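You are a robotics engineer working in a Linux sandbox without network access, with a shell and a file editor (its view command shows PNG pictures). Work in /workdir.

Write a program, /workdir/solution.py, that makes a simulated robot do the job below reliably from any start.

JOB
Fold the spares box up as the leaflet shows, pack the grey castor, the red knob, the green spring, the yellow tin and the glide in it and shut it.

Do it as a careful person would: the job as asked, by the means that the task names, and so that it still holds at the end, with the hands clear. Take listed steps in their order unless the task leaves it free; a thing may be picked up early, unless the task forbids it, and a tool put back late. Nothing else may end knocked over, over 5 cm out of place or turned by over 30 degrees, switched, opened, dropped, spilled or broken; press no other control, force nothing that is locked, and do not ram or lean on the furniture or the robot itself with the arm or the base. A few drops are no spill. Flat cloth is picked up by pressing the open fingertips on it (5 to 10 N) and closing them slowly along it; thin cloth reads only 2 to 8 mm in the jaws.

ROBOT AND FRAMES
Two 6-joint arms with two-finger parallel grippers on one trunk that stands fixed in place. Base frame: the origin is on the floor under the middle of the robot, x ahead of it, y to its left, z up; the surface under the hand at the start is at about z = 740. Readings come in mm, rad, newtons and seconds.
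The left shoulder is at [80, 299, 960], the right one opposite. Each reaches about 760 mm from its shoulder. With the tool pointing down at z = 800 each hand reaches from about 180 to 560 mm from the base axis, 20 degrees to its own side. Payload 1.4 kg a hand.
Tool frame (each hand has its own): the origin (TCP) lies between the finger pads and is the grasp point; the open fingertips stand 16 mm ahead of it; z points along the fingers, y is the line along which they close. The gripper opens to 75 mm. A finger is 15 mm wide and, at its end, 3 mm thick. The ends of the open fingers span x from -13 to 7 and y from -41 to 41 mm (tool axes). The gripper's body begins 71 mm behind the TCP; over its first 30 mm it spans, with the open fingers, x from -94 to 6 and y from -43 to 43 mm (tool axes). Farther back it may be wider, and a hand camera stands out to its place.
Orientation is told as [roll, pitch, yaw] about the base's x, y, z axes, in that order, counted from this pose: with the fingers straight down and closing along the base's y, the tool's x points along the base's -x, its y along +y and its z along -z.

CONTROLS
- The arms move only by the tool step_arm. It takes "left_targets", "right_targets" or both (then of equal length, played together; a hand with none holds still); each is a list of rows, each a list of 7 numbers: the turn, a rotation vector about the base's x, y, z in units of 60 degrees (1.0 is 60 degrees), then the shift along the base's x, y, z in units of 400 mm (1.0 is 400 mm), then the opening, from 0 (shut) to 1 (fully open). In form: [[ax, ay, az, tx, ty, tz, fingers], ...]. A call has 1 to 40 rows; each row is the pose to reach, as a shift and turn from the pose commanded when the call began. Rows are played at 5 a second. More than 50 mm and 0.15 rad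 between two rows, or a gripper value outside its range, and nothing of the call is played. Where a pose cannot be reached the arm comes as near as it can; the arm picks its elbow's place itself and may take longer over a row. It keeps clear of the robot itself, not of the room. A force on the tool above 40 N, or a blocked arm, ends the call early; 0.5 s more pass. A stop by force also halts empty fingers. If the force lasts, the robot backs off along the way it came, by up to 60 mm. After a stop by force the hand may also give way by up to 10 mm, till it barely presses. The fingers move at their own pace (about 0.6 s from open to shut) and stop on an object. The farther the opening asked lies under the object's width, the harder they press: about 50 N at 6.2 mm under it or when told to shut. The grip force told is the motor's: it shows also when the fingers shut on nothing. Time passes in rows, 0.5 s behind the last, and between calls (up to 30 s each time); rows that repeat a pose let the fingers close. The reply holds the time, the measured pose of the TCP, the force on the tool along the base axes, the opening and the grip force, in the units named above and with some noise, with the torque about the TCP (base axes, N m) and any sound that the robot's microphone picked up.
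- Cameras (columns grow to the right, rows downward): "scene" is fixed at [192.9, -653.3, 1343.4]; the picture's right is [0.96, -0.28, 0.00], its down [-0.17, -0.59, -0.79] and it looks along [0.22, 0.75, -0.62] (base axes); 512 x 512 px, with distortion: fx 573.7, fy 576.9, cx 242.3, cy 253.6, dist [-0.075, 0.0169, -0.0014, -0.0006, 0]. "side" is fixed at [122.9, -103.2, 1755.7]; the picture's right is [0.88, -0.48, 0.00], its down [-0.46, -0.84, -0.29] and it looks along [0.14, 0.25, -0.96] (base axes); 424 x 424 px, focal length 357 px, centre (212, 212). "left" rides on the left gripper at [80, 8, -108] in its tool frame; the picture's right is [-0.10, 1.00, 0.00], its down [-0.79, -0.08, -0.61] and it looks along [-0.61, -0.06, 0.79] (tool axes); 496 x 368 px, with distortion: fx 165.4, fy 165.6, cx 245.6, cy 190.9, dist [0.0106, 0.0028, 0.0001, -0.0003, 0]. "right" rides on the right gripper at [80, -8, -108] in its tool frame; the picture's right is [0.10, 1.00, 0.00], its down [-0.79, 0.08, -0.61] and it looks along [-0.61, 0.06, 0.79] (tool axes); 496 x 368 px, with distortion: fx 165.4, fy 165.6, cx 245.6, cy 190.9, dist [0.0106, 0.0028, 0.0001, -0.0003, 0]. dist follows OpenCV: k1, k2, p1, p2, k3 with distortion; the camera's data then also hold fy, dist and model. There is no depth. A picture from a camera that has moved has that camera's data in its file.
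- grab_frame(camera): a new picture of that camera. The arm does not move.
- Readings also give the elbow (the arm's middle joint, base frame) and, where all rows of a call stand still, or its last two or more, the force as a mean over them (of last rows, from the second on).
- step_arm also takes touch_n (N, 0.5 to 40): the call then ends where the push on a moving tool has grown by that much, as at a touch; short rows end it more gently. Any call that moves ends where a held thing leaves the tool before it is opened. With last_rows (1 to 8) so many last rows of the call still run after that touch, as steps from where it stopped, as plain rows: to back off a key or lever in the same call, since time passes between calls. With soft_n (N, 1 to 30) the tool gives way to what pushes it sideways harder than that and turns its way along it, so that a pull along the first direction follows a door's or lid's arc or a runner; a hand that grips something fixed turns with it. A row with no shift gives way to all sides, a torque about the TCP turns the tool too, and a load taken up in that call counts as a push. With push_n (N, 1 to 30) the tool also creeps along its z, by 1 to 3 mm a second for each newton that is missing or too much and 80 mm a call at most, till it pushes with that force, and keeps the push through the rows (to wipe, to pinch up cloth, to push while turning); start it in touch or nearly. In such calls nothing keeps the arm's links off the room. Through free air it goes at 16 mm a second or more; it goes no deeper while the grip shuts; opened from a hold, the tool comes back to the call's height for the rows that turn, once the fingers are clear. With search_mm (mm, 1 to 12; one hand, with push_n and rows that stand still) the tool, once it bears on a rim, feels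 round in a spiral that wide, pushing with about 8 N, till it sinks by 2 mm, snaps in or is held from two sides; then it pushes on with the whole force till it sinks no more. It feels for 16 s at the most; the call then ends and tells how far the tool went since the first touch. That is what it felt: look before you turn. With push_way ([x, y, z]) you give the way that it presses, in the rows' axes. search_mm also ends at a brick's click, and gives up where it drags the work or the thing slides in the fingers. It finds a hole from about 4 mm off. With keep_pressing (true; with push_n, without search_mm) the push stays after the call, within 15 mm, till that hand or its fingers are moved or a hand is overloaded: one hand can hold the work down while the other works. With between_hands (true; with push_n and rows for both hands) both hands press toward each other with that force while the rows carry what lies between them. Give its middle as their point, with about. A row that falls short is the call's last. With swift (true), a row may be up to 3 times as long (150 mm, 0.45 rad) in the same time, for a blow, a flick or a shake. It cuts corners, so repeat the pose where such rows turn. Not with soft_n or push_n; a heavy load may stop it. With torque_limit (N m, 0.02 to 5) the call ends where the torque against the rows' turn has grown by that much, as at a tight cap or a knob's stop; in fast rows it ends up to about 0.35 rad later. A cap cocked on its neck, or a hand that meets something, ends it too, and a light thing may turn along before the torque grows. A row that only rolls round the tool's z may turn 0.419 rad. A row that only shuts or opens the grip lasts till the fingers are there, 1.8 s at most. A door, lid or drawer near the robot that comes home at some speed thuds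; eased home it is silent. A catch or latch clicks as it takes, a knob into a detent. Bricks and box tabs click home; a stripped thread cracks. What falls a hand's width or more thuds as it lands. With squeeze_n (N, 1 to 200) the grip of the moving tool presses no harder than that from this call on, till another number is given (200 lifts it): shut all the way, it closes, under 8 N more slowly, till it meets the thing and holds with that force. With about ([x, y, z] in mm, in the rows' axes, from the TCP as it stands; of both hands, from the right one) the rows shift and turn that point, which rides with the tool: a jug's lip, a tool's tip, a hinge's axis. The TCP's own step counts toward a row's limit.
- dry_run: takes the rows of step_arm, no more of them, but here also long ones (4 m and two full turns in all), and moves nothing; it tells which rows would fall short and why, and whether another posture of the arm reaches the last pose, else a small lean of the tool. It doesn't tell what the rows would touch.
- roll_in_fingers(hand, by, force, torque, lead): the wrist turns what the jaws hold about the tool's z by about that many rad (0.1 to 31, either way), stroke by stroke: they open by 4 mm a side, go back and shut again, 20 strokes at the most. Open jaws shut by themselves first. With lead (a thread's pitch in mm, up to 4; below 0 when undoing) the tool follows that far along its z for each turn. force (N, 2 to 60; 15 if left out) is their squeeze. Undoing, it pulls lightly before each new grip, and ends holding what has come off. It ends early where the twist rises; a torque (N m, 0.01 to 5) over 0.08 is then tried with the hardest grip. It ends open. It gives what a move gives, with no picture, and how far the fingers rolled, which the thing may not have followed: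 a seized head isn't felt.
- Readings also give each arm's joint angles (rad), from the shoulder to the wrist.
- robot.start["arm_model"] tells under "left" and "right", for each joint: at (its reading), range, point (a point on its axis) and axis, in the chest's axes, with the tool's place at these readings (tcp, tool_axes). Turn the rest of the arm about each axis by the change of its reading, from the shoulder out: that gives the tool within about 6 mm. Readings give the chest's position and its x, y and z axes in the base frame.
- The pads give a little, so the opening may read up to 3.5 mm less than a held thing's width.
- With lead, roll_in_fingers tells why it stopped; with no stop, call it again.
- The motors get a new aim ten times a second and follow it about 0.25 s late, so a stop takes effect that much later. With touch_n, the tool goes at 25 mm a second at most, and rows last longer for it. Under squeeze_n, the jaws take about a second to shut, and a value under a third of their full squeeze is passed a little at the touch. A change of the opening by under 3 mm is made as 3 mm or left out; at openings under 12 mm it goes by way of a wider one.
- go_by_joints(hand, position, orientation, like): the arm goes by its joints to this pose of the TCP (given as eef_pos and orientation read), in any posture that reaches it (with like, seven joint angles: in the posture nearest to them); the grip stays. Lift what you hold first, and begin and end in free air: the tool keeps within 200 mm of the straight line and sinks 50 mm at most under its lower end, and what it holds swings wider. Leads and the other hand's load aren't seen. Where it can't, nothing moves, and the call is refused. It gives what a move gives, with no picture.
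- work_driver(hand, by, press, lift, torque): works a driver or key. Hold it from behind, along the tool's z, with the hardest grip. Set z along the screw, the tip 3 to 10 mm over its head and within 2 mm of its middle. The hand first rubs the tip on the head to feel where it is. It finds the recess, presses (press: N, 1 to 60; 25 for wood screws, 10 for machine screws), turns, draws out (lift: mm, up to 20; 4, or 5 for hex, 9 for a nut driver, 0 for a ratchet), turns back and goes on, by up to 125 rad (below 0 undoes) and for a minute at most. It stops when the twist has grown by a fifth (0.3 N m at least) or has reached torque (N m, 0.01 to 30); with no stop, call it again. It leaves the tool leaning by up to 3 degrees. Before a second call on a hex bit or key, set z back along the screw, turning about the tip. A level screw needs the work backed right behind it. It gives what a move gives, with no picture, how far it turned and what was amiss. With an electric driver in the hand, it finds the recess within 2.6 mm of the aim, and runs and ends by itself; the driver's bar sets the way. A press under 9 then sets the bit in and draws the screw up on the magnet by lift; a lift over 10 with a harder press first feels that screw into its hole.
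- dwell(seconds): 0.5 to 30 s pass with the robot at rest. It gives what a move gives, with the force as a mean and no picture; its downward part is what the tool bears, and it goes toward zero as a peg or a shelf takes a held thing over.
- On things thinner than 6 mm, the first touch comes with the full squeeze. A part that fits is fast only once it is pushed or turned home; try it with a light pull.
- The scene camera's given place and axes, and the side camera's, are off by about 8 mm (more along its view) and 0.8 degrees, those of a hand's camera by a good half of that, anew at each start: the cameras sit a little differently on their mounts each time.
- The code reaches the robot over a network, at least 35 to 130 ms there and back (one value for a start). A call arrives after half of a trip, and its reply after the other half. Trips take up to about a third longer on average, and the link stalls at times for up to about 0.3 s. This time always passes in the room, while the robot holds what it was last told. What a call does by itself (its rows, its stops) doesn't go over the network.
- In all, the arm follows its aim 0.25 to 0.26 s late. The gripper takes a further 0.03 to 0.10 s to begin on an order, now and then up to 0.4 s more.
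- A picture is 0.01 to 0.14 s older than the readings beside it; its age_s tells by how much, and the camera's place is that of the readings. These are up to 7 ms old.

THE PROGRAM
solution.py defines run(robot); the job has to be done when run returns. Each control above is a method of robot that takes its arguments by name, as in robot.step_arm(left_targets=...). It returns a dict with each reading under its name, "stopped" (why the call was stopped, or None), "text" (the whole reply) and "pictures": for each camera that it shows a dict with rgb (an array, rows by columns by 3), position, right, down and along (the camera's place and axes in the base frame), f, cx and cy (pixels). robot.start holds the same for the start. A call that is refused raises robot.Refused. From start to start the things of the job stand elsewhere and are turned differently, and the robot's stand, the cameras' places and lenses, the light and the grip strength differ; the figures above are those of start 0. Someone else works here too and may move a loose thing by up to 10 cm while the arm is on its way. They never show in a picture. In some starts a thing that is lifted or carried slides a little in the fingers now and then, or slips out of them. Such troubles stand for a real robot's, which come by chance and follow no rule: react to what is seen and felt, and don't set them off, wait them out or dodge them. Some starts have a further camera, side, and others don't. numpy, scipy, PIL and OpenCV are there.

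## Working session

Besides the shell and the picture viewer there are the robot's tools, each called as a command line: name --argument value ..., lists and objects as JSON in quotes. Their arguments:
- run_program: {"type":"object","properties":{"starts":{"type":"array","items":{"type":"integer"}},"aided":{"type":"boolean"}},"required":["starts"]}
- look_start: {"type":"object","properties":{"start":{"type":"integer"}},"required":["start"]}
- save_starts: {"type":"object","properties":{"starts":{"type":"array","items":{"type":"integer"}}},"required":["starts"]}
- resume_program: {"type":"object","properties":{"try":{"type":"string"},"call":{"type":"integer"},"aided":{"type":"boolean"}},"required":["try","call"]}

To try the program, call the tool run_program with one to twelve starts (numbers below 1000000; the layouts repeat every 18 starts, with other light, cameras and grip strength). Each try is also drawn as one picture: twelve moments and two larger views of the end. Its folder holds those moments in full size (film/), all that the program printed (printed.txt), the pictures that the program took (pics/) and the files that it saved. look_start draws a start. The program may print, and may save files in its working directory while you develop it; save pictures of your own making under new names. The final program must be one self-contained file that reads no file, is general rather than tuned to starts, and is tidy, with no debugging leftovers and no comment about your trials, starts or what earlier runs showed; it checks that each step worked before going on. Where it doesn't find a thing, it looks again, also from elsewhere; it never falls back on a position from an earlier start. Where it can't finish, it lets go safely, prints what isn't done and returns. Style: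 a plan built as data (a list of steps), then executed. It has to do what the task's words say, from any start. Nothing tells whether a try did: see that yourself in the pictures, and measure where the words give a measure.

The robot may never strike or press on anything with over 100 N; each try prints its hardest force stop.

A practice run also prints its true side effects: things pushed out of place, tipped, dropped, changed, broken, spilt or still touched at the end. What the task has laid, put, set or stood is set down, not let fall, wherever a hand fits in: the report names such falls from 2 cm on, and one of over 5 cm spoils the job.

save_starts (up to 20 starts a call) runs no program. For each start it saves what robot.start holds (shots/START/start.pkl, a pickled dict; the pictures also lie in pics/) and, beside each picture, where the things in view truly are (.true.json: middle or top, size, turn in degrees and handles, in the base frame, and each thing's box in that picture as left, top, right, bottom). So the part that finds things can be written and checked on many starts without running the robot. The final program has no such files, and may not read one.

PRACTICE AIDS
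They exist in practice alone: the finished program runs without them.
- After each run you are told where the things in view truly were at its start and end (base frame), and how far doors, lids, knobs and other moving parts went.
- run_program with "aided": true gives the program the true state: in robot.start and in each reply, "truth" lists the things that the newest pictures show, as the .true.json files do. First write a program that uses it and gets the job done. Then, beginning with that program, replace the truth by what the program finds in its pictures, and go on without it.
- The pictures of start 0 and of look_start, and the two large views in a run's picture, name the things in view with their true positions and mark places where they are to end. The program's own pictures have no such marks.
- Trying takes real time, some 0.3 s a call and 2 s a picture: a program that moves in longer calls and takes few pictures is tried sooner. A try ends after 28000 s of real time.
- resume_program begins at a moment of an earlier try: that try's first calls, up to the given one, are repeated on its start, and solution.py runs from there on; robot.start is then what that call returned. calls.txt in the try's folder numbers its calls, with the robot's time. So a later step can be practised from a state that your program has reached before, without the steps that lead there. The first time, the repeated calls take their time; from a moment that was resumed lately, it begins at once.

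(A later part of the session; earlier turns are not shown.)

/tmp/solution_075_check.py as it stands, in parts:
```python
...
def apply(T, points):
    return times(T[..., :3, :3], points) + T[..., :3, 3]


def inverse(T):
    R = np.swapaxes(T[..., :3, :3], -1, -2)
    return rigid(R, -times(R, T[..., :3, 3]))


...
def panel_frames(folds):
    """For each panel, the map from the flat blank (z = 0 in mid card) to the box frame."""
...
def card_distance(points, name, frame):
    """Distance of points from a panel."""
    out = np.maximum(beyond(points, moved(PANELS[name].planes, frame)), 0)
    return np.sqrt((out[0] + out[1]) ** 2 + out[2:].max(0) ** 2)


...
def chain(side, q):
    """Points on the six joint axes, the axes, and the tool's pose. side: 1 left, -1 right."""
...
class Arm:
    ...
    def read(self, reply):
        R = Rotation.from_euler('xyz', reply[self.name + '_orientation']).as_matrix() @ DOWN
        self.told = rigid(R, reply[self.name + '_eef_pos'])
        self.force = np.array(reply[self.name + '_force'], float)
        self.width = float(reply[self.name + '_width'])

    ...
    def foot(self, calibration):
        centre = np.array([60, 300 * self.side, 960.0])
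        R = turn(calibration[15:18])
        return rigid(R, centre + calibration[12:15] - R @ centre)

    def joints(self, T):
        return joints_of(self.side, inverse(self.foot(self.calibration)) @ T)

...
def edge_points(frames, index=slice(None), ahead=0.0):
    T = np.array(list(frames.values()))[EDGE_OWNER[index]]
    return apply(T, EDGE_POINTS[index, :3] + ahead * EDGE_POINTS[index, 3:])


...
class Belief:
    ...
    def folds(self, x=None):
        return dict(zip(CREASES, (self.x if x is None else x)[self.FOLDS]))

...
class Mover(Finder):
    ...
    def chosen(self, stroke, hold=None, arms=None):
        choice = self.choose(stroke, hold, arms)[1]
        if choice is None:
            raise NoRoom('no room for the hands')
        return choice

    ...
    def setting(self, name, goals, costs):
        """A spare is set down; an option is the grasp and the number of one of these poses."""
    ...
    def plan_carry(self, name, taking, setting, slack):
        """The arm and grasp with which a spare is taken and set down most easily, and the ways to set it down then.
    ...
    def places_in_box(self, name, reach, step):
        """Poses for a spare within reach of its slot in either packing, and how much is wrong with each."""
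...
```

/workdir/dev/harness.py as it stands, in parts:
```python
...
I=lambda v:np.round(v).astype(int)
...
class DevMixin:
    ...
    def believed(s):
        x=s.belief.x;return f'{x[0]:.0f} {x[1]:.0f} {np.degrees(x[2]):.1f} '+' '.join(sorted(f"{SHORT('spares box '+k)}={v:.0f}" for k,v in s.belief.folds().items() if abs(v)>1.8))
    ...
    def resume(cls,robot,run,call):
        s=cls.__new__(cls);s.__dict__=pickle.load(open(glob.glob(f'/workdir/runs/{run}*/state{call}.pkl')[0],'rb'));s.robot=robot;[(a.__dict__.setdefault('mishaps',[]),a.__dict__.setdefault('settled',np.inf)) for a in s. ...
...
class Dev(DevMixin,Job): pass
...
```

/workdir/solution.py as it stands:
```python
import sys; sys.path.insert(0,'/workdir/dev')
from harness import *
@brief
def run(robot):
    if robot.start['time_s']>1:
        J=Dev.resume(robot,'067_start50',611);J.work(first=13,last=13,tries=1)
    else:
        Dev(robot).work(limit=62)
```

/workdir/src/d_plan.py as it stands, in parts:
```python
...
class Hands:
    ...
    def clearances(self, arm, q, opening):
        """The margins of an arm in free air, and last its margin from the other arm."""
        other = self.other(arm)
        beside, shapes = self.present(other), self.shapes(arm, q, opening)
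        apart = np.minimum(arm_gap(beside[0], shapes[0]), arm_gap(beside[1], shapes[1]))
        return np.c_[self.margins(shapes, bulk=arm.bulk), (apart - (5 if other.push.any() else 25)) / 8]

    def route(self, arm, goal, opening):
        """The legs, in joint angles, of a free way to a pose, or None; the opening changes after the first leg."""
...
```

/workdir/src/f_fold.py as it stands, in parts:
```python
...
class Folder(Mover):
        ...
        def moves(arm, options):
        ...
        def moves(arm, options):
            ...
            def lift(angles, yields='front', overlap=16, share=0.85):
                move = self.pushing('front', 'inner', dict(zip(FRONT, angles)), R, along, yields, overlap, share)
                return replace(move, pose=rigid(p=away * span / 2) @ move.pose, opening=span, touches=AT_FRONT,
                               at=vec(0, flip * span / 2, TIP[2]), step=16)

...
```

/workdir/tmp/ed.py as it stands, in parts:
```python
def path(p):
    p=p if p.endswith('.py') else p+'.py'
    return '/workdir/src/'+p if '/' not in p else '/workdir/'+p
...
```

View /workdir/tmp/m.jpg

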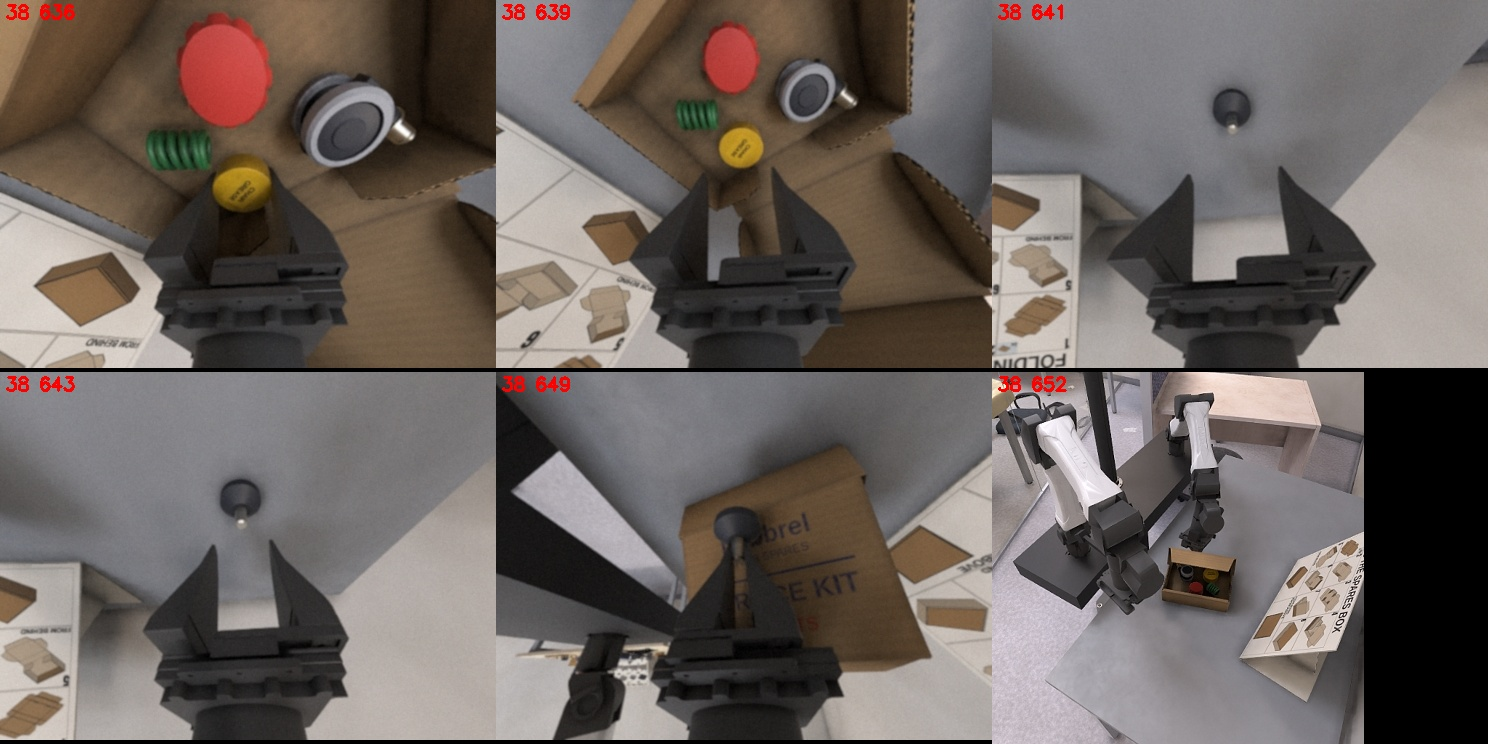

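```bash
cd /workdir/tmp; cat > t138.py <<'E'
import sys;sys.path.insert(0,'/workdir/tmp')
from pic import *
J=Dev.resume(None,'078_start138',639);J.echo='only'
print(J.believed())
name='glide';sp=J.spares[name];arm=J.arms[0]
taking=J.taking(name);arm,grasp,setting=J.plan_carry(name,taking,J.setting(name,*J.places_in_box(name,5,5)),1.2)
*_,down,grip,lift=taking.moves(arm,grasp)
arm.plan=lift.pose;arm.q=arm.joints(arm.plan);arm.width=arm.opening=10;arm.load,arm.bulk=down,26.
option=J.chosen(setting,arms=[arm])[1]
legs=J.route(arm,setting.moves(arm,option)[0].pose,0)
B=inverse(J.belief.box());fr=panel_frames(J.belief.folds())
body=np.vstack([p for p,_ in sp.pieces])
for leg in legs:
    print('leg',len(leg))
    for q in leg:
        T=arm.foot(arm.calibration)@chain(1,q)[2];pts=apply(B@T@inverse(down.pose)@sp.pose,body)
        d={n:card_distance(pts,n,f).min() for n,f in fr.items()};n=min(d,key=d.get)
        c=J.clearances(arm,q[None],10)[0]
        if d[n]<70: print(I(apply(B@T,TIP)),n,round(d[n]),np.round(c,1))
print(I(edge_points(fr).max(0)))
E
OMP_NUM_THREADS=1 python3 t138.py; grep -E "^5(4|5)[0-9] (B|T) " ../runs/078_start138/log.txt | cut -c1-200
```

```text
404 -53 -0.7 Lbe=91 Lfe=91 Lside=90 Lwing=92 Rbe=87 Rfe=86 Rside=90 Rwing=89 back=39 flap=59 front=90 inner=90 lid=9 top=89
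639 plan_carry glide left [ 0. 20.] 56 0.1s
639 choose setting 1.87 left [ 0. 20.  1.] None 0.0s
leg 2
leg 10
[126 305 171] right wing 51 [ 9.2  7.9 13.  47.7 23.8 60.6]
[115 282 181] right wing 41 [ 8.8  7.5 14.3 51.3 24.1 59.4]
[103 259 192] flap 35 [ 8.4  5.2 15.7 54.7 24.4 58.2]
[ 90 238 202] flap 16 [ 8.1  1.4 17.2 58.  24.6 57.2]
[ 76 219 211] flap 5 [ 7.7 -0.1 18.8 61.2 24.9 56.1]
[ 60 200 221] flap 14 [ 7.3  1.5 20.4 64.4 25.1 54.3]
[ 44 183 230] flap 24 [ 6.9  3.4 22.1 67.4 25.3 51.4]
leg 9
[ 39 158 216] flap 21 [ 7.5  3.2 21.7 62.8 25.1 49.4]
[ 32 134 202] flap 42 [ 8.1  5.9 21.3 58.1 24.9 46.5]
[ 24 110 188] right wing 64 [ 8.6  9.9 21.  53.4 24.7 42.5]
[-22  16 129] left back ear 69 [10.9 11.3 11.9 33.8 23.6 28.2]
[-38  -7 114] left side 53 [11.4  9.8  8.9 28.8 23.3 25.7]
[-55 -29  99] left side 30 [12.   5.3  6.6 23.8 23.  23.6]
[ 98 214 185]
549 B 403 -54 -0.7 Lbe=92 Lfe=91 Lside=89 Lwing=92 Rbe=87 Rfe=86 Rside=91 Rwing=89 back=40 flap=59 front=89 inner=90 lid=10 top=89
551 T 403 -53 -1.0 back=40 Lbe=88 Lwing=92 Lside=90 lid=9 flap=59 Rbe=85 Rwing=88 top=89
```

```bash
cd /workdir; sed -n '/===== 13/,/^86[0-9] TROUBLE/p' runs/078_start132/log.txt | cut -c1-185 | awk '!/steer \[[0-9]+, [0-9]+\]/' | head -70; grep -E "^[0-9]+ (B|T) " runs/078_start132/log.txt | tail -8 | cut -c1-170
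```

```text
701 ===== 13 shut the lid t=1438 real=2208
701 room 1 404,-14,7:0.7 0s
701 choose swinging_lid 0.74 left [  0. -90. -42.   0.] [  0. -71. -90.   0.  32.] 0.1s
703   fit True [703] 0.94 d [0. 0. 0.]
704 hold [ -5 -73  59] plan [  0 -71  61] w0.0 [  0   0 -11] F [  1   2 -13] 
707   fit True [707] 0.57 d [-0.4 -4.1 -0.2]
709 choose tucking 0.36 right [ 0.  0.  0. 42.] None 0.1s
712 #steer [50] [-1 28 99] plan [ 0 31 95] w72.2 [ 0 -2 -2] F [ 3 -2 -4] 401 -14 7.0 back=90 Lbe=90 Lwing=89 lid=51 flap=58 Rbe=90 Rwing=91 top=90
714 #steer [58] [-1 25 93] plan [ 0 24 89] w72.2 [ 0 -2 -3] F [ 5 -4 -4] 401 -14 7.0 back=90 Lbe=90 Lwing=89 lid=56 flap=58 Rbe=90 Rwing=91 top=90
716 #steer [58] [-1 25 90] plan [ 0 24 89] w72.2 [ 0 -2 -3] F [ 2 -2 -6] 401 -15 7.0 back=90 Lbe=90 Lwing=89 lid=59 flap=58 Rbe=90 Rwing=91 top=90
718 #steer [58] [-1 25 90] plan [ 0 24 89] w72.2 [ 0 -3 -3] F [ 2 -3 -4] 401 -15 7.0 back=90 front=90 inner=89 Lbe=90 lid=59 flap=58 Rbe=90 top=90
720 #steer [58] [-2 23 89] plan [ 0 24 89] w72.2 [ 0 -4 -3] F [-3 -2 -4] 401 -16 7.0 back=90 front=90 inner=89 Lbe=90 lid=60 flap=76 Rbe=90 top=90
722 #steer [58] [-2 23 89] plan [ 0 24 89] w72.2 [ 0 -6 -3] F [ 1 -5 -4] 401 -16 7.0 back=90 front=90 inner=89 Lbe=90 lid=60 flap=101 Rbe=90 top=90
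724 #steer [58] [-2 23 88] plan [ 0 24 89] w72.2 [ 0 -7 -3] F [ 2 -6 -4] 401 -16 7.0 back=90 front=90 inner=89 Lbe=90 lid=60 flap=121 Rbe=90 top=90
726 #steer [58] [-2 23 89] plan [ 0 24 89] w72.2 [ 0 -7 -3] F [ 1 -6 -4] 401 -16 7.0 back=90 front=90 inner=89 Lbe=90 lid=60 flap=121 Rbe=90 top=90
728 #steer [58] [-2 23 88] plan [ 0 24 89] w72.2 [ 0 -7 -3] F [ 3 -6 -3] 401 -16 7.0 back=90 front=90 inner=89 Lbe=90 lid=60 flap=121 Rbe=90 top=90
730 #steer [69] [-5 10 76] plan [ 0 17 79] w72.2 [ 0 -9 -8] F [ 1 -6 -5] 399 -22 6.0 back=90 front=90 inner=89 Lbe=90 Lfe=90 lid=74 flap=134 top=90
732 #steer [76] [-5  8 68] plan [ 0 13 72] w71.8 [ 0 -8 -9] F [ 2 -8 -5] 399 -22 6.0 back=90 front=90 inner=89 Lbe=90 Lfe=90 lid=80 flap=128 top=90
734 #steer [82] [-4  8 67] plan [ 0 10 66] w72.2 [ 0 -1 -9] F [  1  -4 -10] 399 -22 6.0 back=90 front=90 inner=89 Lbe=90 lid=81 flap=127 Rbe=90 top=90
736 #steer [82] [-4  8 66] plan [ 0 10 66] w72.2 [ 0 -1 -9] F [  1  -3 -10] 399 -22 6.0 back=90 front=90 inner=89 Lbe=90 lid=81 flap=127 Rbe=90 top=90
736   view right 70 [-80 -80 206] 135 0.5s
740 #steer [92] [-5  7 66] plan [ 0  7 54] w71.8 [  0   0 -12] F [  3  -6 -18] 399 -23 6.0 back=90 Lbe=90 Lwing=89 Lside=90 lid=81 flap=128 Rbe=90 Rwing=91
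742 #steer [92] [-5  6 66] plan [ 0  7 54] w72.2 [  0   0 -14] F [  0  -4 -19] 399 -23 6.0 back=90 Lbe=90 Lwing=89 Lside=90 lid=81 flap=129 Rbe=90 Rwing=91
744 #steer [92] [-5  6 66] plan [ 0  7 54] w72.2 [  0   0 -16] F [  0  -4 -21] 399 -23 6.0 back=90 Lbe=90 Lwing=89 Lside=90 lid=82 flap=130 Rbe=90 Rwing=91
746   view left 169 [-160    0  136] -90 0.9s
749   view right 107 [   0 -160  206] 0 0.6s
751   fit False [748, 751] 0.58 d [0. 0. 0.]
763   fit True [754, 755, 758, 759, 762, 763] 0.90 d [-39.8  37.6   3.3]
763 B 364 19 10.1 Lbe=91 Lfe=91 Lside=91 Lwing=90 Rbe=86 Rfe=87 Rside=90 Rwing=94 back=15 flap=57 front=90 inner=90 lid=28 top=90
765 T 361 20 10.0 back=12 front=90 inner=89 Lwing=89 lid=32 flap=57 Rbe=83 Rwing=91 top=90
765 shift [364  19  10] [405 -55   0]
765 choose dragging 0.43 right [ 1. 35. -1.  0.] None 0.0s
768   fit True [768] 0.89 d [-0.  0. -0.]
772 *dragged [-96 -35  33] plan [-96 -35  34] w2.0 [0 0 0] F [-2 -4 -2] 401 -52 1.0 back=12 front=90 inner=90 Lbe=88 Lside=91 Rbe=83 Rside=89 top=90
774   fit True [774] 0.93 d [-0.8  2.9  0.8]
774 room 8 364,19,10:inf 405,-15,0:inf 405,-15,7:inf 405,25,7:inf 405,-55,0:2.5 404,-52,1:2.7 30s
774 choose swinging_lid 0.77 left [  0. -90. -42.   0.] [  0. -71. -90.   0.  32.] 0.1s
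777   fit True [777] 0.97 d [0.4 0.3 0.1]
778 hold [ -4 -73  59] plan [  0 -71  61] w0.0 [  0   0 -11] F [  1   2 -12] 
781   fit True [781] 0.56 d [-0.5 -3.3 -0.1]
783 choose tucking 0.35 right [ 0.  0.  0. 42.] None 0.1s
786 #steer [50] [-2 30 92] plan [ 0 31 95] w71.8 [ 0 -2 -2] F [-3 -1  1] 400 -114 1.0 back=52 inner=90 Lbe=88 Lwing=86 lid=64 flap=58 Rbe=87 Rwing=91 top=89
788 #steer [58] [-1 24 90] plan [ 0 24 89] w71.8 [ 0 -2 -3] F [ 5 -5 -3] 401 -119 1.0 back=52 inner=90 Lbe=88 Lwing=86 lid=65 flap=58 Rbe=87 Rwing=91 top=89
790 #steer [58] [-1 24 90] plan [ 0 24 89] w71.8 [ 0 -2 -3] F [ 4 -3 -4] 401 -119 1.0 back=52 inner=90 Lbe=88 Lwing=86 lid=65 flap=58 Rbe=87 Rwing=91 top=89
792 #steer [58] [-1 23 89] plan [ 0 24 89] w71.8 [ 0 -2 -3] F [ 4 -3 -2] 401 -120 0.0 back=52 front=90 inner=90 Lbe=88 lid=65 flap=58 Rbe=87 top=89
794 #steer [58] [-2 19 90] plan [ 0 24 89] w71.8 [ 0 -4 -3] F [ 2 -2 -2] 401 -124 1.0 back=53 inner=90 Lbe=88 Lwing=86 lid=65 flap=58 Rbe=87 top=89
796 #steer [58] [-3 16 90] plan [ 0 24 89] w71.8 [ 0 -6 -3] F [-1 -1 -2] 400 -127 1.0 back=54 Lbe=88 Lwing=86 lid=63 flap=58 Rbe=87 Rwing=91 top=89
798 #steer [58] [-3 14 90] plan [ 0 24 89] w71.8 [ 0 -7 -3] F [ 5 -4 -3] 400 -130 1.0 back=53 Lbe=88 Lwing=86 lid=63 flap=65 Rbe=87 Rwing=91 top=89
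800 #steer [58] [-3 14 90] plan [ 0 24 89] w71.8 [ 0 -7 -3] F [ 2 -3 -1] 400 -130 1.0 back=53 Lbe=88 Lwing=86 lid=63 flap=65 Rbe=87 Rwing=91 top=89
802 #steer [58] [-3 14 90] plan [ 0 24 89] w71.8 [ 0 -7 -3] F [ 2 -3 -2] 400 -130 1.0 back=53 Lbe=88 Lwing=86 lid=63 flap=65 Rbe=87 Rwing=91 top=89
804 #steer [69] [-11   4  70] plan [ 0 17 79] w71.8 [ 0 -9 -7] F [ 3 -3 -2] 401 -161 3.0 back=37 Lbe=88 Lwing=86 Lside=89 lid=73 flap=91 Rbe=85 Rwing=91
806 #steer [76] [-11   5  61] plan [ 0 13 72] w71.8 [ 0 -8 -8] F [ 4 -6 -3] 401 -162 4.0 back=36 Lbe=88 Lwing=86 Lside=89 lid=77 flap=102 Rbe=85 Rwing=91
808 #steer [82] [-12  24  36] plan [ 0 10 66] w71.8 [ 0 -1 -8] F [ 2 -3 -1] 401 -163 3.0 back=33 front=90 inner=90 Lbe=88 lid=60 flap=73 Rbe=84 top=89
810 #steer [82] [-12  24  36] plan [ 0 10 66] w71.8 [ 0 -1 -8] F [ 2 -3 -1] 401 -163 3.0 back=33 front=90 inner=90 Lbe=88 lid=60 flap=73 Rbe=84 top=89
810   view right 72 [-160  -80  136] 90 0.3s
814 #steer [92] [-15  34  14] plan [ 0  7 54] w71.8 [  0   0 -11] F [ 6 -6 -2] 400 -164 3.0 back=36 Lbe=88 Lwing=86 Lside=89 lid=58 flap=73 Rbe=85 Rwing=91
816 #steer [92] [-15  34  14] plan [ 0  7 54] w71.8 [  0   0 -11] F [ 3 -3 -2] 400 -164 3.0 back=36 Lbe=88 Lwing=86 Lside=89 lid=58 flap=73 Rbe=85 Rwing=91
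818 #steer [92] [-15  34  14] plan [ 0  7 54] w71.8 [  0   0 -11] F [ 3 -5 -1] 400 -164 3.0 back=36 Lbe=88 Lwing=86 Lside=89 lid=58 flap=73 Rbe=85 Rwing=91
820   view left 146 [-160    0  136] -90 0.6s
823   view right 123 [  0 -80 136] 0 0.6s
825   fit False [822, 825] 0.18 d [0. 0. 0.]
837   fit False [828, 829, 832, 833, 836, 837] 0.13 d [0. 0. 0.]
837 B 404 -55 0.8 Lbe=91 Lfe=91 Lside=92 Lwing=90 Rbe=86 Rfe=87 Rside=90 Rwing=93 back=88 flap=85 front=89 inner=90 lid=92 top=90
839 T 408 -160 -5.0 front=90 inner=90 Lbe=88 Lwing=89 Lside=89 lid=32 flap=70 top=89
839 TROUBLE the box does not look as it should ['close_up:150', 'check:32', 'inspect:93', 'inspect:334']
846   view right 122 [  0 -80 136] 0 0.6s
849   view left 145 [-160    0  136] -90 0.6s
852   fit False [848, 852] 0.28 d [0. 0. 0.]
860   fit False [855, 856, 859, 860] 0.26 d [0. 0. 0.]
860 B 404 -55 0.8 Lbe=91 Lfe=91 Lside=92 Lwing=90 Rbe=86 Rfe=87 Rside=90 Rwing=93 back=88 flap=85 front=89 inner=90 lid=92 top=90
860 B 404 -55 0.8 Lbe=91 Lfe=91 Lside=92 Lwing=90 Rbe=86 Rfe=87 Rside=90 Rwing=93 back=88 flap=85 front=89 inner=90 lid=92 top=90
862 T 450 -194 8.0 front=90 inner=90 Lbe=88 Lfe=90 Lwing=89 Lside=89 flap=71 top=89
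886 B 404 -55 0.8 Lbe=91 Lfe=91 Lside=92 Lwing=90 Rbe=86 Rfe=87 Rside=90 Rwing=93 back=88 flap=85 front=89 inner=90 lid=92 top=90
888 T 451 -193 8.0 front=90 inner=90 Lbe=88 Lfe=90 Lwing=89 Lside=89 flap=70 top=89
912 B 404 -55 0.8 Lbe=91 Lfe=91 Lside=92 Lwing=90 Rbe=86 Rfe=87 Rside=90 Rwing=93 back=88 flap=85 front=89 inner=90 lid=92 top=90
914 T 451 -193 8.0 front=90 inner=90 Lbe=88 Lfe=90 Lwing=89 Lside=89 flap=70 top=89
938 B 404 -55 0.8 Lbe=91 Lfe=91 Lside=92 Lwing=90 Rbe=86 Rfe=87 Rside=90 Rwing=93 back=88 flap=85 front=89 inner=90 lid=92 top=90
940 T 451 -193 8.0 front=90 inner=90 Lbe=88 Lfe=90 Lwing=89 Lside=89 flap=70 top=89
```

```bash
cd /workdir; python3 - <<'E'
import glob,re,numpy as np
for d in sorted(glob.glob('runs/07[248]_*')):
    L=[l for l in open(d+'/log.txt').read().split('\n') if '#steer' in l]
    if len(L)<16: continue
    def g(l,k):
        m=re.search(k+r'=(\d+)',l);return m.group(1) if m else '?'
    z=lambda l:re.findall(r'\[([-\d ]+)\]',l)[1].split()[2]
    print(d[5:].replace('_start',':'),len(L),*[f"{g(l,' lid')}/{g(l,'flap')}" for l in L[8:13]],'|',*[f"{g(l,' lid')}:z{z(l)}" for l in L[13:16]])
E
python3 - <<'E'
import glob,re
s=[];t=[]
for d in sorted(glob.glob('/workdir/runs/07[248]_*')):
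    L=open(d+'/log.txt').read().split('\n')
    for i,l in enumerate(L):
        if 'choose setting' in l:
            f=[x for x in L[i:i+5] if ' fit ' in x]
            if f: s.append((float(f[0].split()[4]),d[-11:],l.split()[0]))
        if 'inbox' in l and ' fit ' in L[i-1]: t.append((float(L[i-1].split()[4]),l.split()[-8:][0],d[-11:]))
s.sort();print(len(s),s[:10]);t.sort();print(len(t),[x[0] for x in t[:10]])
E
grep -E "^(#####|cpu)|FAILED|CRASH|TROUBLE" /tmp/syn/a.txt | cut -c1-150 | head -60
```

```text
072:72 42 63/116 75/124 82/117 94/86 94/86 | 95:z77 95:z75 95:z76
072:74 42 61/120 74/134 82/127 94/? 94/? | 95:z86 95:z80 95:z80
072:76 42 61/119 74/133 79/128 94/86 94/86 | 95:z87 95:z82 95:z82
072:77 42 49/142 59/136 67/136 71/94 71/94 | 65:z85 66:z83 66:z82
072:78 42 58/120 72/127 79/120 95/? 95/? | 95:z86 95:z82 95:z82
072:79 42 60/120 73/134 80/127 95/85 95/85 | 95:z86 95:z81 95:z81
072:80 42 60/117 74/124 81/118 95/? 95/? | 95:z88 95:z83 95:z83
072:83 42 62/117 75/134 81/127 93/? 93/? | 94:z83 94:z78 94:z78
072:84 42 59/120 74/135 80/128 87/93 87/93 | 82:z83 82:z80 82:z81
072:85 42 60/120 74/125 80/119 95/? 95/? | 95:z88 95:z83 95:z83
072:86 42 59/120 72/127 79/120 95/? 95/? | 95:z85 95:z81 95:z81
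074:100 42 60/116 74/124 81/117 95/? 95/? | 95:z86 95:z80 95:z80
074:102 42 60/119 74/126 80/118 95/85 95/85 | 95:z86 95:z82 95:z82
074:104 42 62/116 73/126 80/118 95/? 95/? | 95:z85 95:z80 95:z80
074:105 42 60/117 75/125 82/117 95/85 95/85 | 95:z85 95:z80 95:z81
074:106 42 60/122 73/126 80/118 95/85 95/85 | 95:z85 95:z80 95:z80
074:107 42 61/121 74/126 81/118 95/85 95/85 | 95:z86 95:z80 95:z80
074:91 42 60/115 73/134 80/128 94/86 94/86 | 95:z85 95:z81 95:z81
074:92 42 61/124 75/126 83/117 95/85 95/85 | 95:z86 95:z80 95:z80
074:93 42 61/122 74/132 80/128 93/87 93/87 | 94:z85 94:z81 94:z81
074:95 42 60/118 74/125 81/118 95/85 95/85 | 95:z83 95:z81 95:z81
074:96 16 59/122 72/127 79/119 93/? 93/? | 93:z53 93:z54 93:z54
074:99 42 60/116 74/125 81/117 95/85 95/? | 95:z87 95:z82 95:z82
078:127 42 60/117 74/125 82/117 94/? 94/? | 94:z84 94:z81 94:z82
078:129 42 62/118 74/129 81/128 95/85 95/85 | 95:z83 95:z81 95:z81
078:131 42 61/119 74/125 81/118 94/86 94/86 | 95:z85 95:z81 95:z81
078:132 32 60/121 74/134 80/128 81/127 81/127 | 81:z66 81:z66 82:z66
078:134 42 60/118 73/126 80/119 95/85 95/85 | 95:z86 95:z81 95:z81
078:135 42 61/116 75/124 82/117 95/85 95/85 | 95:z87 95:z80 95:z80
078:136 42 61/114 74/125 81/118 95/85 95/85 | 95:z87 95:z82 95:z82
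078:137 42 67/116 80/121 87/119 94/? 94/? | 95:z87 95:z82 95:z82
078:138 16 65/120 79/121 85/114 94/? 94/? | 94:z54 95:z54 95:z54
078:139 42 62/116 78/122 83/123 95/? 95/? | 95:z88 95:z84 95:z84
078:140 42 60/119 73/127 81/120 95/? 95/? | 95:z85 95:z80 95:z80
078:142 42 60/119 73/127 81/119 95/? 95/? | 95:z86 95:z81 95:z81
278 [(0.11, '78_start138', '647'), (0.22, '78_start127', '577'), (0.28, '074_start91', '576'), (0.3, '74_start104', '613'), (0.51, '072_start74', '572'), (0.54, '074_start93', '654'), (0.55, '072_start72', '622'), (0.55, '78_start139', '657'), (0.55, '78_start142', '584'), (0.56, '78_start139', '598')]
60 [0.12, 0.58, 0.58, 0.59, 0.6, 0.61, 0.63, 0.65, 0.66, 0.67]
##### 0 [ 385    2 -206] [686  12] [ 262 -427] [ 575 -176] [ 473 -288] [504 270] [419 385]
cpu 0 74
##### 1 [412  49 -20] [644  59] [ 256 -250] [ 393 -262] [ 659 -241] [371 379] [271 463]
cpu 1 136
##### 2 [ 317    9 -162] [ 623 -124] [ 248 -345] [ 397 -379] [ 430 -450] [349 398] [506 210]
cpu 2 128
##### 3 [ 335 -116   17] [ 584 -157] [ 237 -359] [ 340 -409] [ 502 -434] [276 339] [383 319]
cpu 3 105
##### 4 [429 -83  17] [626 -58] [ 287 -454] [ 503 -365] [ 531 -292] [538 388] [441 294]
cpu 4 103
##### 5 [465  16   1] [692 -48] [ 384 -236] [ 489 -339] [ 635 -153] [621 377] [418 378]
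cpu 5 99
##### 6 [417 -91  -7] [629 -96] [ 277 -453] [ 591 -313] [ 563 -396] [339 261] [449 328]
cpu 6 108
##### 7 [433  36  15] [731 134] [ 279 -116] [ 488 -337] [ 323 -215] [271 449] [464 388]
cpu 7 115
##### 8 [379  57 -10] [647  61] [ 264 -202] [ 399 -192] [ 256 -301] [649 380] [423 416]
cpu 8 114
##### 9 [ 477 -104    6] [764  15] [ 358 -307] [ 338 -417] [ 442 -389] [613 416] [532 401]
cpu 9 87
##### 10 [ 442  -12 -162] [656  20] [ 334 -450] [ 519 -426] [ 342 -265] [548 357] [463 296]
cpu 10 66
##### 11 [ 293   55 -174] [575 -64] [ 254 -332] [ 363 -307] [ 552 -395] [411 286] [591 321]
cpu 11 72
##### 12 [365  48 -17] [620  -3] [ 238 -159] [ 242 -309] [ 548 -221] [300 373] [467 439]
cpu 12 70
##### 13 [476  27  17] [773 -48] [ 296 -170] [ 616 -189] [ 530 -339] [381 447] [512 446]
cpu 13 71
##### 14 [470 -87  11] [641 -11] [ 336 -378] [ 555 -375] [ 649 -316] [563 215] [662 381]
cpu 14 68
##### 15 [ 395  128 -189] [581  54] [ 291 -297] [ 475 -348] [ 563 -298] [489 355] [351 453]
cpu 15 100
##### 16 [422 -71 -23] [668  32] [ 270 -351] [ 676 -342] [ 388 -309] [320 309] [436 376]
cpu 16 87
##### 17 [ 472 -133    3] [710 -78] [ 340 -360] [ 501 -360] [ 662 -439] [410 240] [519 222]
cpu 17 78
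##### 18 [ 342  105 -192] [614  81] [ 260 -355] [ 478 -275] [ 378 -352] [582 354] [295 369]
cpu 18 85
##### 19 [ 346  153 -193] [623 121] [ 261 -320] [ 387 -219] [ 475 -161] [541 451] [616 412]
cpu 19 84
##### 20 [370 -64 -21] [596  67] [ 237 -327] [ 554 -382] [ 474 -299] [510 369] [340 440]
cpu 20 91
##### 21 [ 411   79 -168] [617 -43] [ 296 -236] [ 473 -272] [ 651 -323] [432 440] [512 325]
cpu 21 81
##### 22 [ 386 -124  -23] [620 -25] [ 253 -377] [ 560 -317] [ 446 -438] [474 261] [521 364]
cpu 22 81
##### 23 [ 395   88 -201] [608 -11] [ 218 -231] [ 378 -258] [ 477 -323] [490 390] [609 269]
cpu 23 89
##### 24 [379 -77   4] [ 629 -132] [ 285 -351] [ 428 -352] [ 601 -396] [612 363] [363 394]
cpu 24 95
##### 25 [ 349 -170  -16] [578 -80] [ 242 -417] [ 428 -426] [ 537 -231] [317 250] [535 260]
cpu 25 94
##### 26 [ 408 -116  -24] [ 749 -157] [ 256 -337] [ 651 -341] [ 355 -351] [389 381] [632 341]
cpu 26 71
##### 27 [373  47  -5] [560  48] [ 249 -253] [ 507 -287] [ 380 -247] [241 440] [613 349]
cpu 27 98
##### 28 [ 423  144 -165] [602 198] [ 311 -137] [ 308 -266] [ 395 -341] [525 441] [447 389]
cpu 28 93
##### 29 [329 -54   1] [500 -47] [ 227 -349] [ 535 -408] [ 375 -279] [235 364] [307 331]
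cpu 29 119
```

```bash
cd /workdir; python3 - <<'E'
import glob,re,numpy as np
rows=[]
for d in sorted(glob.glob('runs/07[248]_*')):
    A=open(d+'/log.txt').read().split('\n')
    L=[l for l in A if '#steer' in l];T=[l for l in A if re.search(r'\d steer \[\d+, \d+\]',l)]
    if len(L)<16: continue
    c=[l for l in A if 'choose tucking' in l][0]
    f=lambda l:[x.split() for x in re.findall(r'\[([-\d ]+)\]',l)]
    rows.append((c[c.index('['):c.index(']')+1].replace(' ',''),re.search(r'flap=(\d+)',L[9]).group(1),d[-3:],*[('%s,%s'%tuple(f(t)[0][1:]),'%s,%s'%tuple(f(t)[1][1:]),'%s,%s'%tuple(f(t)[2][1:])) for t in T[6:8]]))
for r in sorted(rows): print(*r)
E
grep -n "flap" src/a_base.py
```

```text
[0.0.0.32.] 124 100 ('-61,71', '-60,78', '8,-3') ('-65,53', '-62,61', '8,-2')
[0.0.0.32.] 124 135 ('-59,68', '-60,78', '8,-3') ('-63,51', '-62,61', '8,-2')
[0.0.0.32.] 124 t72 ('-64,68', '-60,78', '7,-3') ('-68,52', '-62,61', '7,-2')
[0.0.0.32.] 124 t80 ('-56,70', '-60,78', '8,-3') ('-60,53', '-62,61', '8,-2')
[0.0.0.32.] 125 105 ('-58,71', '-60,78', '8,-3') ('-63,53', '-62,61', '8,-2')
[0.0.0.32.] 125 127 ('-60,72', '-60,78', '7,-3') ('-64,53', '-62,61', '8,-2')
[0.0.0.32.] 125 131 ('-60,68', '-60,78', '7,-3') ('-64,52', '-62,61', '8,-2')
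[0.0.0.32.] 125 136 ('-59,69', '-60,78', '8,-3') ('-63,53', '-62,61', '8,-2')
[0.0.0.32.] 125 t85 ('-56,67', '-60,78', '8,-3') ('-60,52', '-62,61', '8,-2')
[0.0.0.32.] 125 t95 ('-61,69', '-60,78', '8,-3') ('-65,52', '-62,61', '8,-2')
[0.0.0.32.] 125 t99 ('-58,72', '-60,78', '8,-3') ('-62,53', '-62,61', '8,-2')
[0.0.0.32.] 126 102 ('-58,69', '-60,78', '8,-3') ('-62,51', '-62,61', '8,-2')
[0.0.0.32.] 126 106 ('-58,68', '-60,78', '7,-3') ('-62,50', '-62,61', '8,-2')
[0.0.0.32.] 126 107 ('-57,70', '-60,78', '8,-3') ('-62,52', '-62,61', '8,-2')
[0.0.0.32.] 126 134 ('-56,70', '-60,78', '8,-3') ('-60,52', '-62,61', '8,-2')
[0.0.0.32.] 126 t92 ('-58,71', '-60,78', '8,-3') ('-62,52', '-62,61', '8,-2')
[0.0.0.32.] 127 142 ('-58,70', '-60,78', '8,-3') ('-62,52', '-62,61', '8,-2')
[0.0.0.32.] 127 t78 ('-55,71', '-60,78', '8,-3') ('-60,54', '-62,61', '8,-2')
[0.0.0.32.] 127 t96 ('-56,71', '-60,78', '8,-3') ('-61,54', '-62,61', '8,-2')
[0.0.0.42.] 121 137 ('-62,70', '-59,78', '9,-4') ('-64,52', '-61,61', '9,-3')
[0.0.0.42.] 122 139 ('-59,69', '-59,78', '8,-3') ('-60,54', '-61,61', '8,-2')
[0.0.0.42.] 129 129 ('-58,69', '-59,78', '7,-3') ('-60,52', '-61,61', '7,-2')
[0.0.0.42.] 132 t93 ('-57,67', '-59,78', '8,-3') ('-59,52', '-61,61', '8,-2')
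[0.0.0.42.] 133 t76 ('-54,65', '-59,78', '8,-3') ('-58,51', '-61,61', '8,-2')
[0.0.0.42.] 134 132 ('-55,67', '-59,78', '8,-3') ('-59,51', '-61,61', '8,-2')
[0.0.0.42.] 134 t74 ('-58,70', '-59,78', '7,-3') ('-61,52', '-61,61', '7,-2')
[0.0.0.42.] 134 t79 ('-56,67', '-59,78', '7,-3') ('-59,51', '-61,61', '8,-2')
[0.0.0.42.] 134 t83 ('-60,70', '-59,78', '7,-3') ('-64,54', '-61,61', '7,-2')
[0.0.0.42.] 134 t91 ('-57,69', '-59,78', '8,-3') ('-60,51', '-61,61', '8,-2')
[0.0.0.42.] 135 t84 ('-58,70', '-59,78', '7,-3') ('-63,52', '-61,61', '7,-2')
[0.0.0.42.] 136 t77 ('-49,75', '-59,78', '8,-3') ('-51,59', '-61,61', '8,-2')
[0.0.15.32.] 121 138 ('-59,65', '-60,78', '7,-3') ('-62,49', '-62,61', '7,-2')
[0.180.0.32.] 126 104 ('-57,71', '-60,78', '8,-3') ('-61,54', '-62,61', '8,-2')
[0.180.0.32.] 127 140 ('-59,71', '-60,78', '8,-3') ('-64,53', '-62,61', '8,-2')
[0.180.0.32.] 127 t86 ('-59,71', '-60,78', '8,-3') ('-63,53', '-62,61', '8,-2')
162:              'flap': Panel('lid', (0, 1), 272.5, band(87.2, 273.4, 75.4, 317.2))}
```

```bash
cd /workdir; grep -B5 -E "^413 TROUBLE" runs/078_start129/log.txt | cut -c1-200;  grep -B5 -E "^(347|125) TROUBLE" runs/078_start139/log.txt | cut -c1-200; grep -h -E "^57[0-9] (aside|plan_c|\*set)" runs/078_start127/log.txt runs/074_start91/log.txt | cut -c1-70;  grep -h -E "^61[0-9] (aside|plan_c|\*set)" runs/074_start104/log.txt | cut -c1-70; grep -h -E "driven.*Lwing=1[67]" runs/078_start139/log.txt runs/078_start134/log.txt | cut -c1-200; grep -h -o -E "Lwing=[0-9]+" runs/078_start139/log.txt | uniq | tr '\n' ' '
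```

```text
408 pick left wing 400,-52,11:inf 400,-52,11:inf* 405,-15,0:2.8* 404,-18,0:2.9 71s
408 choose cracking 0.17 left [-217.    1.    0.   47.] None 0.1s
411   fit True [411] 0.72 d [ 0.2 -0.6 -0. ]
412 touch [-70 215   4] plan [-67 217   3] w74.8 [ 0  0 -8] F [  0  -1 -15] 
413 !! stopped in row 4 (left hand): the force on the tool passed its limit at 40 N (the readings ('left', array([-1,  0,  0]), [0.25, 0.33, 0.0, 2.49, 0.3, 1.54, 1.78])
413 TROUBLE a move was cut short: stopped in row 4 (left hand): the force on the t ['stand_up:55', 'crack:73', 'play:78']
119   fit True [119] 0.90 d [ 0.3 -0.2  0. ]
120 hold [-30  32   8] plan [-25  30   6] w0.0 [  0   0 -11] F [ -1  -2 -14] 
123   fit True [123] 0.96 d [-0.3  0.  -0.1]
124 landed [159   1   4] plan [162   0   0] w0.0 [ 0  0 -3] F [-3  0 -6] 
125 !! stopped in row 3 (right hand): the force on the tool passed its limit at 40 N (the reading ('right', array([ 0,  0, -1]), [0.26, 1.34, 0.0, 0.66, 1.02, 1.23, 1.39])
125 TROUBLE a move was cut short: stopped in row 3 (right hand): the force on the  ['stand_up:57', 'fold_over:188', 'slip_under:171', 'play:78']
--
343 pick left wing 408,-42,-3:4.8 408,-42,-3:2.7 1s
343 choose cracking 0.24 left [-217.    1.    0.   47.] None 0.1s
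345   fit True [345] 0.81 d [ 0.1 -0.2 -0. ]
346 touch [-67 220   4] plan [-67 217   3] w74.5 [ 0  0 -8] F [  0  -1 -12] 
347 !! stopped in row 5 (left hand): the force on the tool passed its limit at 40 N (the readings ('left', array([2, 0, 3]), [0.27, 0.35, 0.0, 2.44, 0.28, 1.55, 1.87])
347 TROUBLE a move was cut short: stopped in row 5 (left hand): the force on the t ['stand_up:55', 'crack:73', 'play:78']
618 *set [ -9 383   8] plan [-10 381   9] w44.9 [ 0  0 -2] F [ 0  0 -2
408 *driven [-65 195  12] plan [-60 197  11] w0.0 [  5   2 -11] F [  5  -3 -14] 412 -43 -5.0 Lbe=88 Lwing=172 Lside=90 Rbe=83 Rside=89
367 *driven [-63 199  11] plan [-60 197  11] w0.0 [ 1 -1 -3] F [ 5  6 -6] 405 -45 -4.0 Lbe=88 Lwing=172 Lside=90 Rbe=84 Rside=89
Lwing=13 Lwing=71 Lwing=172 Lwing=99 Lwing=100 Lwing=99 Lwing=100 Lwing=99 Lwing=100 Lwing=99 Lwing=100 Lwing=99 Lwing=98 Lwing=100 Lwing=99 Lwing=98 Lwing=99 Lwing=98 Lwing=99 Lwing=98 
```

```bash
cd /workdir; ls; ls src tmp dev; wc -l src/*.py; cat tmp/build.py; cat tmp/ed.py
```

```text
dev
pics
runs
shots
solution.py
src
start0
tmp
dev:
__pycache__
core.py
exp1.py
exp2.py
harness.py
kin.py
lib.py
ops.py
shape.py
vis.py

src:
__pycache__
a_base.py
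b_arm.py
c_sight.py
d_plan.py
e_find.py
e_move.py
f_fold.py
g_lid.py
h_job.py

tmp:
K.sh
L.sh
a.png
a.txt
a1.py
a2.py
a3.py
an.py
b.txt
beads.py
build.py
c1.py
c2.py
c3.py
cal1.py
cal2.py
cal3.py
cal4.py
cal5.py
cal6.py
cal7.py
cal8.py
cal9.py
cast.pkl
cast2.py
cast3.py
cast4.py
cast5.py
cast6.py
cast7.py
castdata.py
col.py
cr.txt
crop.py
dbg.py
dry.py
e1.py
e2.py
e3.py
ed.py
end.py
ends.py
final.py
fits.pkl
fuse.py
g.py
g1.py
g10.py
g10_0.pkl
g10_0.txt
g10_1.pkl
g10_1.txt
g11.py
g12.py
g12_0.pkl
g12_1.pkl
g2.py
g3.py
g4.py
g5.py
g6.py
g7.py
g8.py
g9.py
geo.py
h1.py
h2.py
h3.py
h3_0.txt
h3_1.txt
i1.py
i2.py
j1.py
j2.py
k1.py
k2.py
k3.py
k4.py
k5.py
kin0.py
l1.py
l2.py
l3.py
l3_0.txt
l3_1.txt
leaf.png
leaf.py
m.jpg
m.py
m0.png
m1.png
m2.png
map.log
map.pkl
map.py
mont.py
mos.png
n.txt
o0.txt
o1.txt
o3.txt
o4.txt
o6.txt
oA.txt
oa0.txt
oa1.txt
off1.py
off2.py
off3.py
off4.py
off5.py
offall.py
offpack.py
ortho.py
ov54.png
ov57.png
ov64.png
ov65.png
p1.py
p2.py
p3.py
p4.py
p5.py
p6.py
pic.py
pp.py
prof
q3.py
r1.py
r2.py
r3.py
r4.py
r5.py
r6.py
rect.py
s.py
slips.txt
sol_062.py
sol_dev.py
sol_dev_old.py
sv.py
sv0.pkl
sv1.pkl
sv10.pkl
sv11.pkl
sv12.pkl
sv13.pkl
sv14.pkl
sv15.pkl
sv16.pkl
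sv17.pkl
sv2.pkl
sv3.pkl
sv4.pkl
sv5.pkl
sv6.pkl
sv7.pkl
sv8.pkl
sv9.pkl
synth.py
t1.py
t113.py
t138.py
t2.py
t3.py
tape.py
top.py
top2.py
truth.py
unused.py
worlds.pkl
   218 src/a_base.py
   243 src/b_arm.py
   269 src/c_sight.py
   296 src/d_plan.py
   342 src/e_find.py
   459 src/e_move.py
   360 src/f_fold.py
   183 src/g_lid.py
   252 src/h_job.py
  2622 total
import re,ast,sys
parts=[]
for f in 'a_base b_arm c_sight d_plan e_find e_move f_fold g_lid h_job'.split():
    s=open(f'/workdir/src/{f}.py').read()
    s=re.sub(r'^from \w+ import \*\n','',s)
    s=re.sub(r'^ *self\.note\(.*\n','',s,flags=re.M)
    parts.append(s.strip('\n'))
s='\n\n\n'.join(parts)+'\n'
def sub(a,b):
    global s
    assert s.count(a)==1,a
    s=s.replace(a,b)
sub("""    def call(self, control, **arguments):
        return getattr(self.robot, control)(**arguments)

""",'')
sub("self.call('step_arm', ","self.robot.step_arm(")
sub("self.call('grab_frame', ","self.robot.grab_frame(")
assert 'self.call' not in s and 'note(' not in s
ast.parse(s)
open(sys.argv[1] if len(sys.argv)>1 else '/workdir/solution.py','w').write(s)
print(len(s.split('\n')),'lines; longest',max(map(len,s.split('\n'))))
def path(p):
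    p=p if p.endswith('.py') else p+'.py'
    return '/workdir/src/'+p if '/' not in p else '/workdir/'+p
def sub(p,*pairs):
    p=path(p);s=open(p).read()
    for a,b in zip(pairs[::2],pairs[1::2]):
        assert a in s,(p,a)
        s=s.replace(a,b)
    open(p,'w').write(s)
def between(p,a,b,new):
    p=path(p);s=open(p).read();i=s.index(a);j=s.index(b,i) if b else len(s)
    open(p,'w').write(s[:i]+new+s[j:])
```

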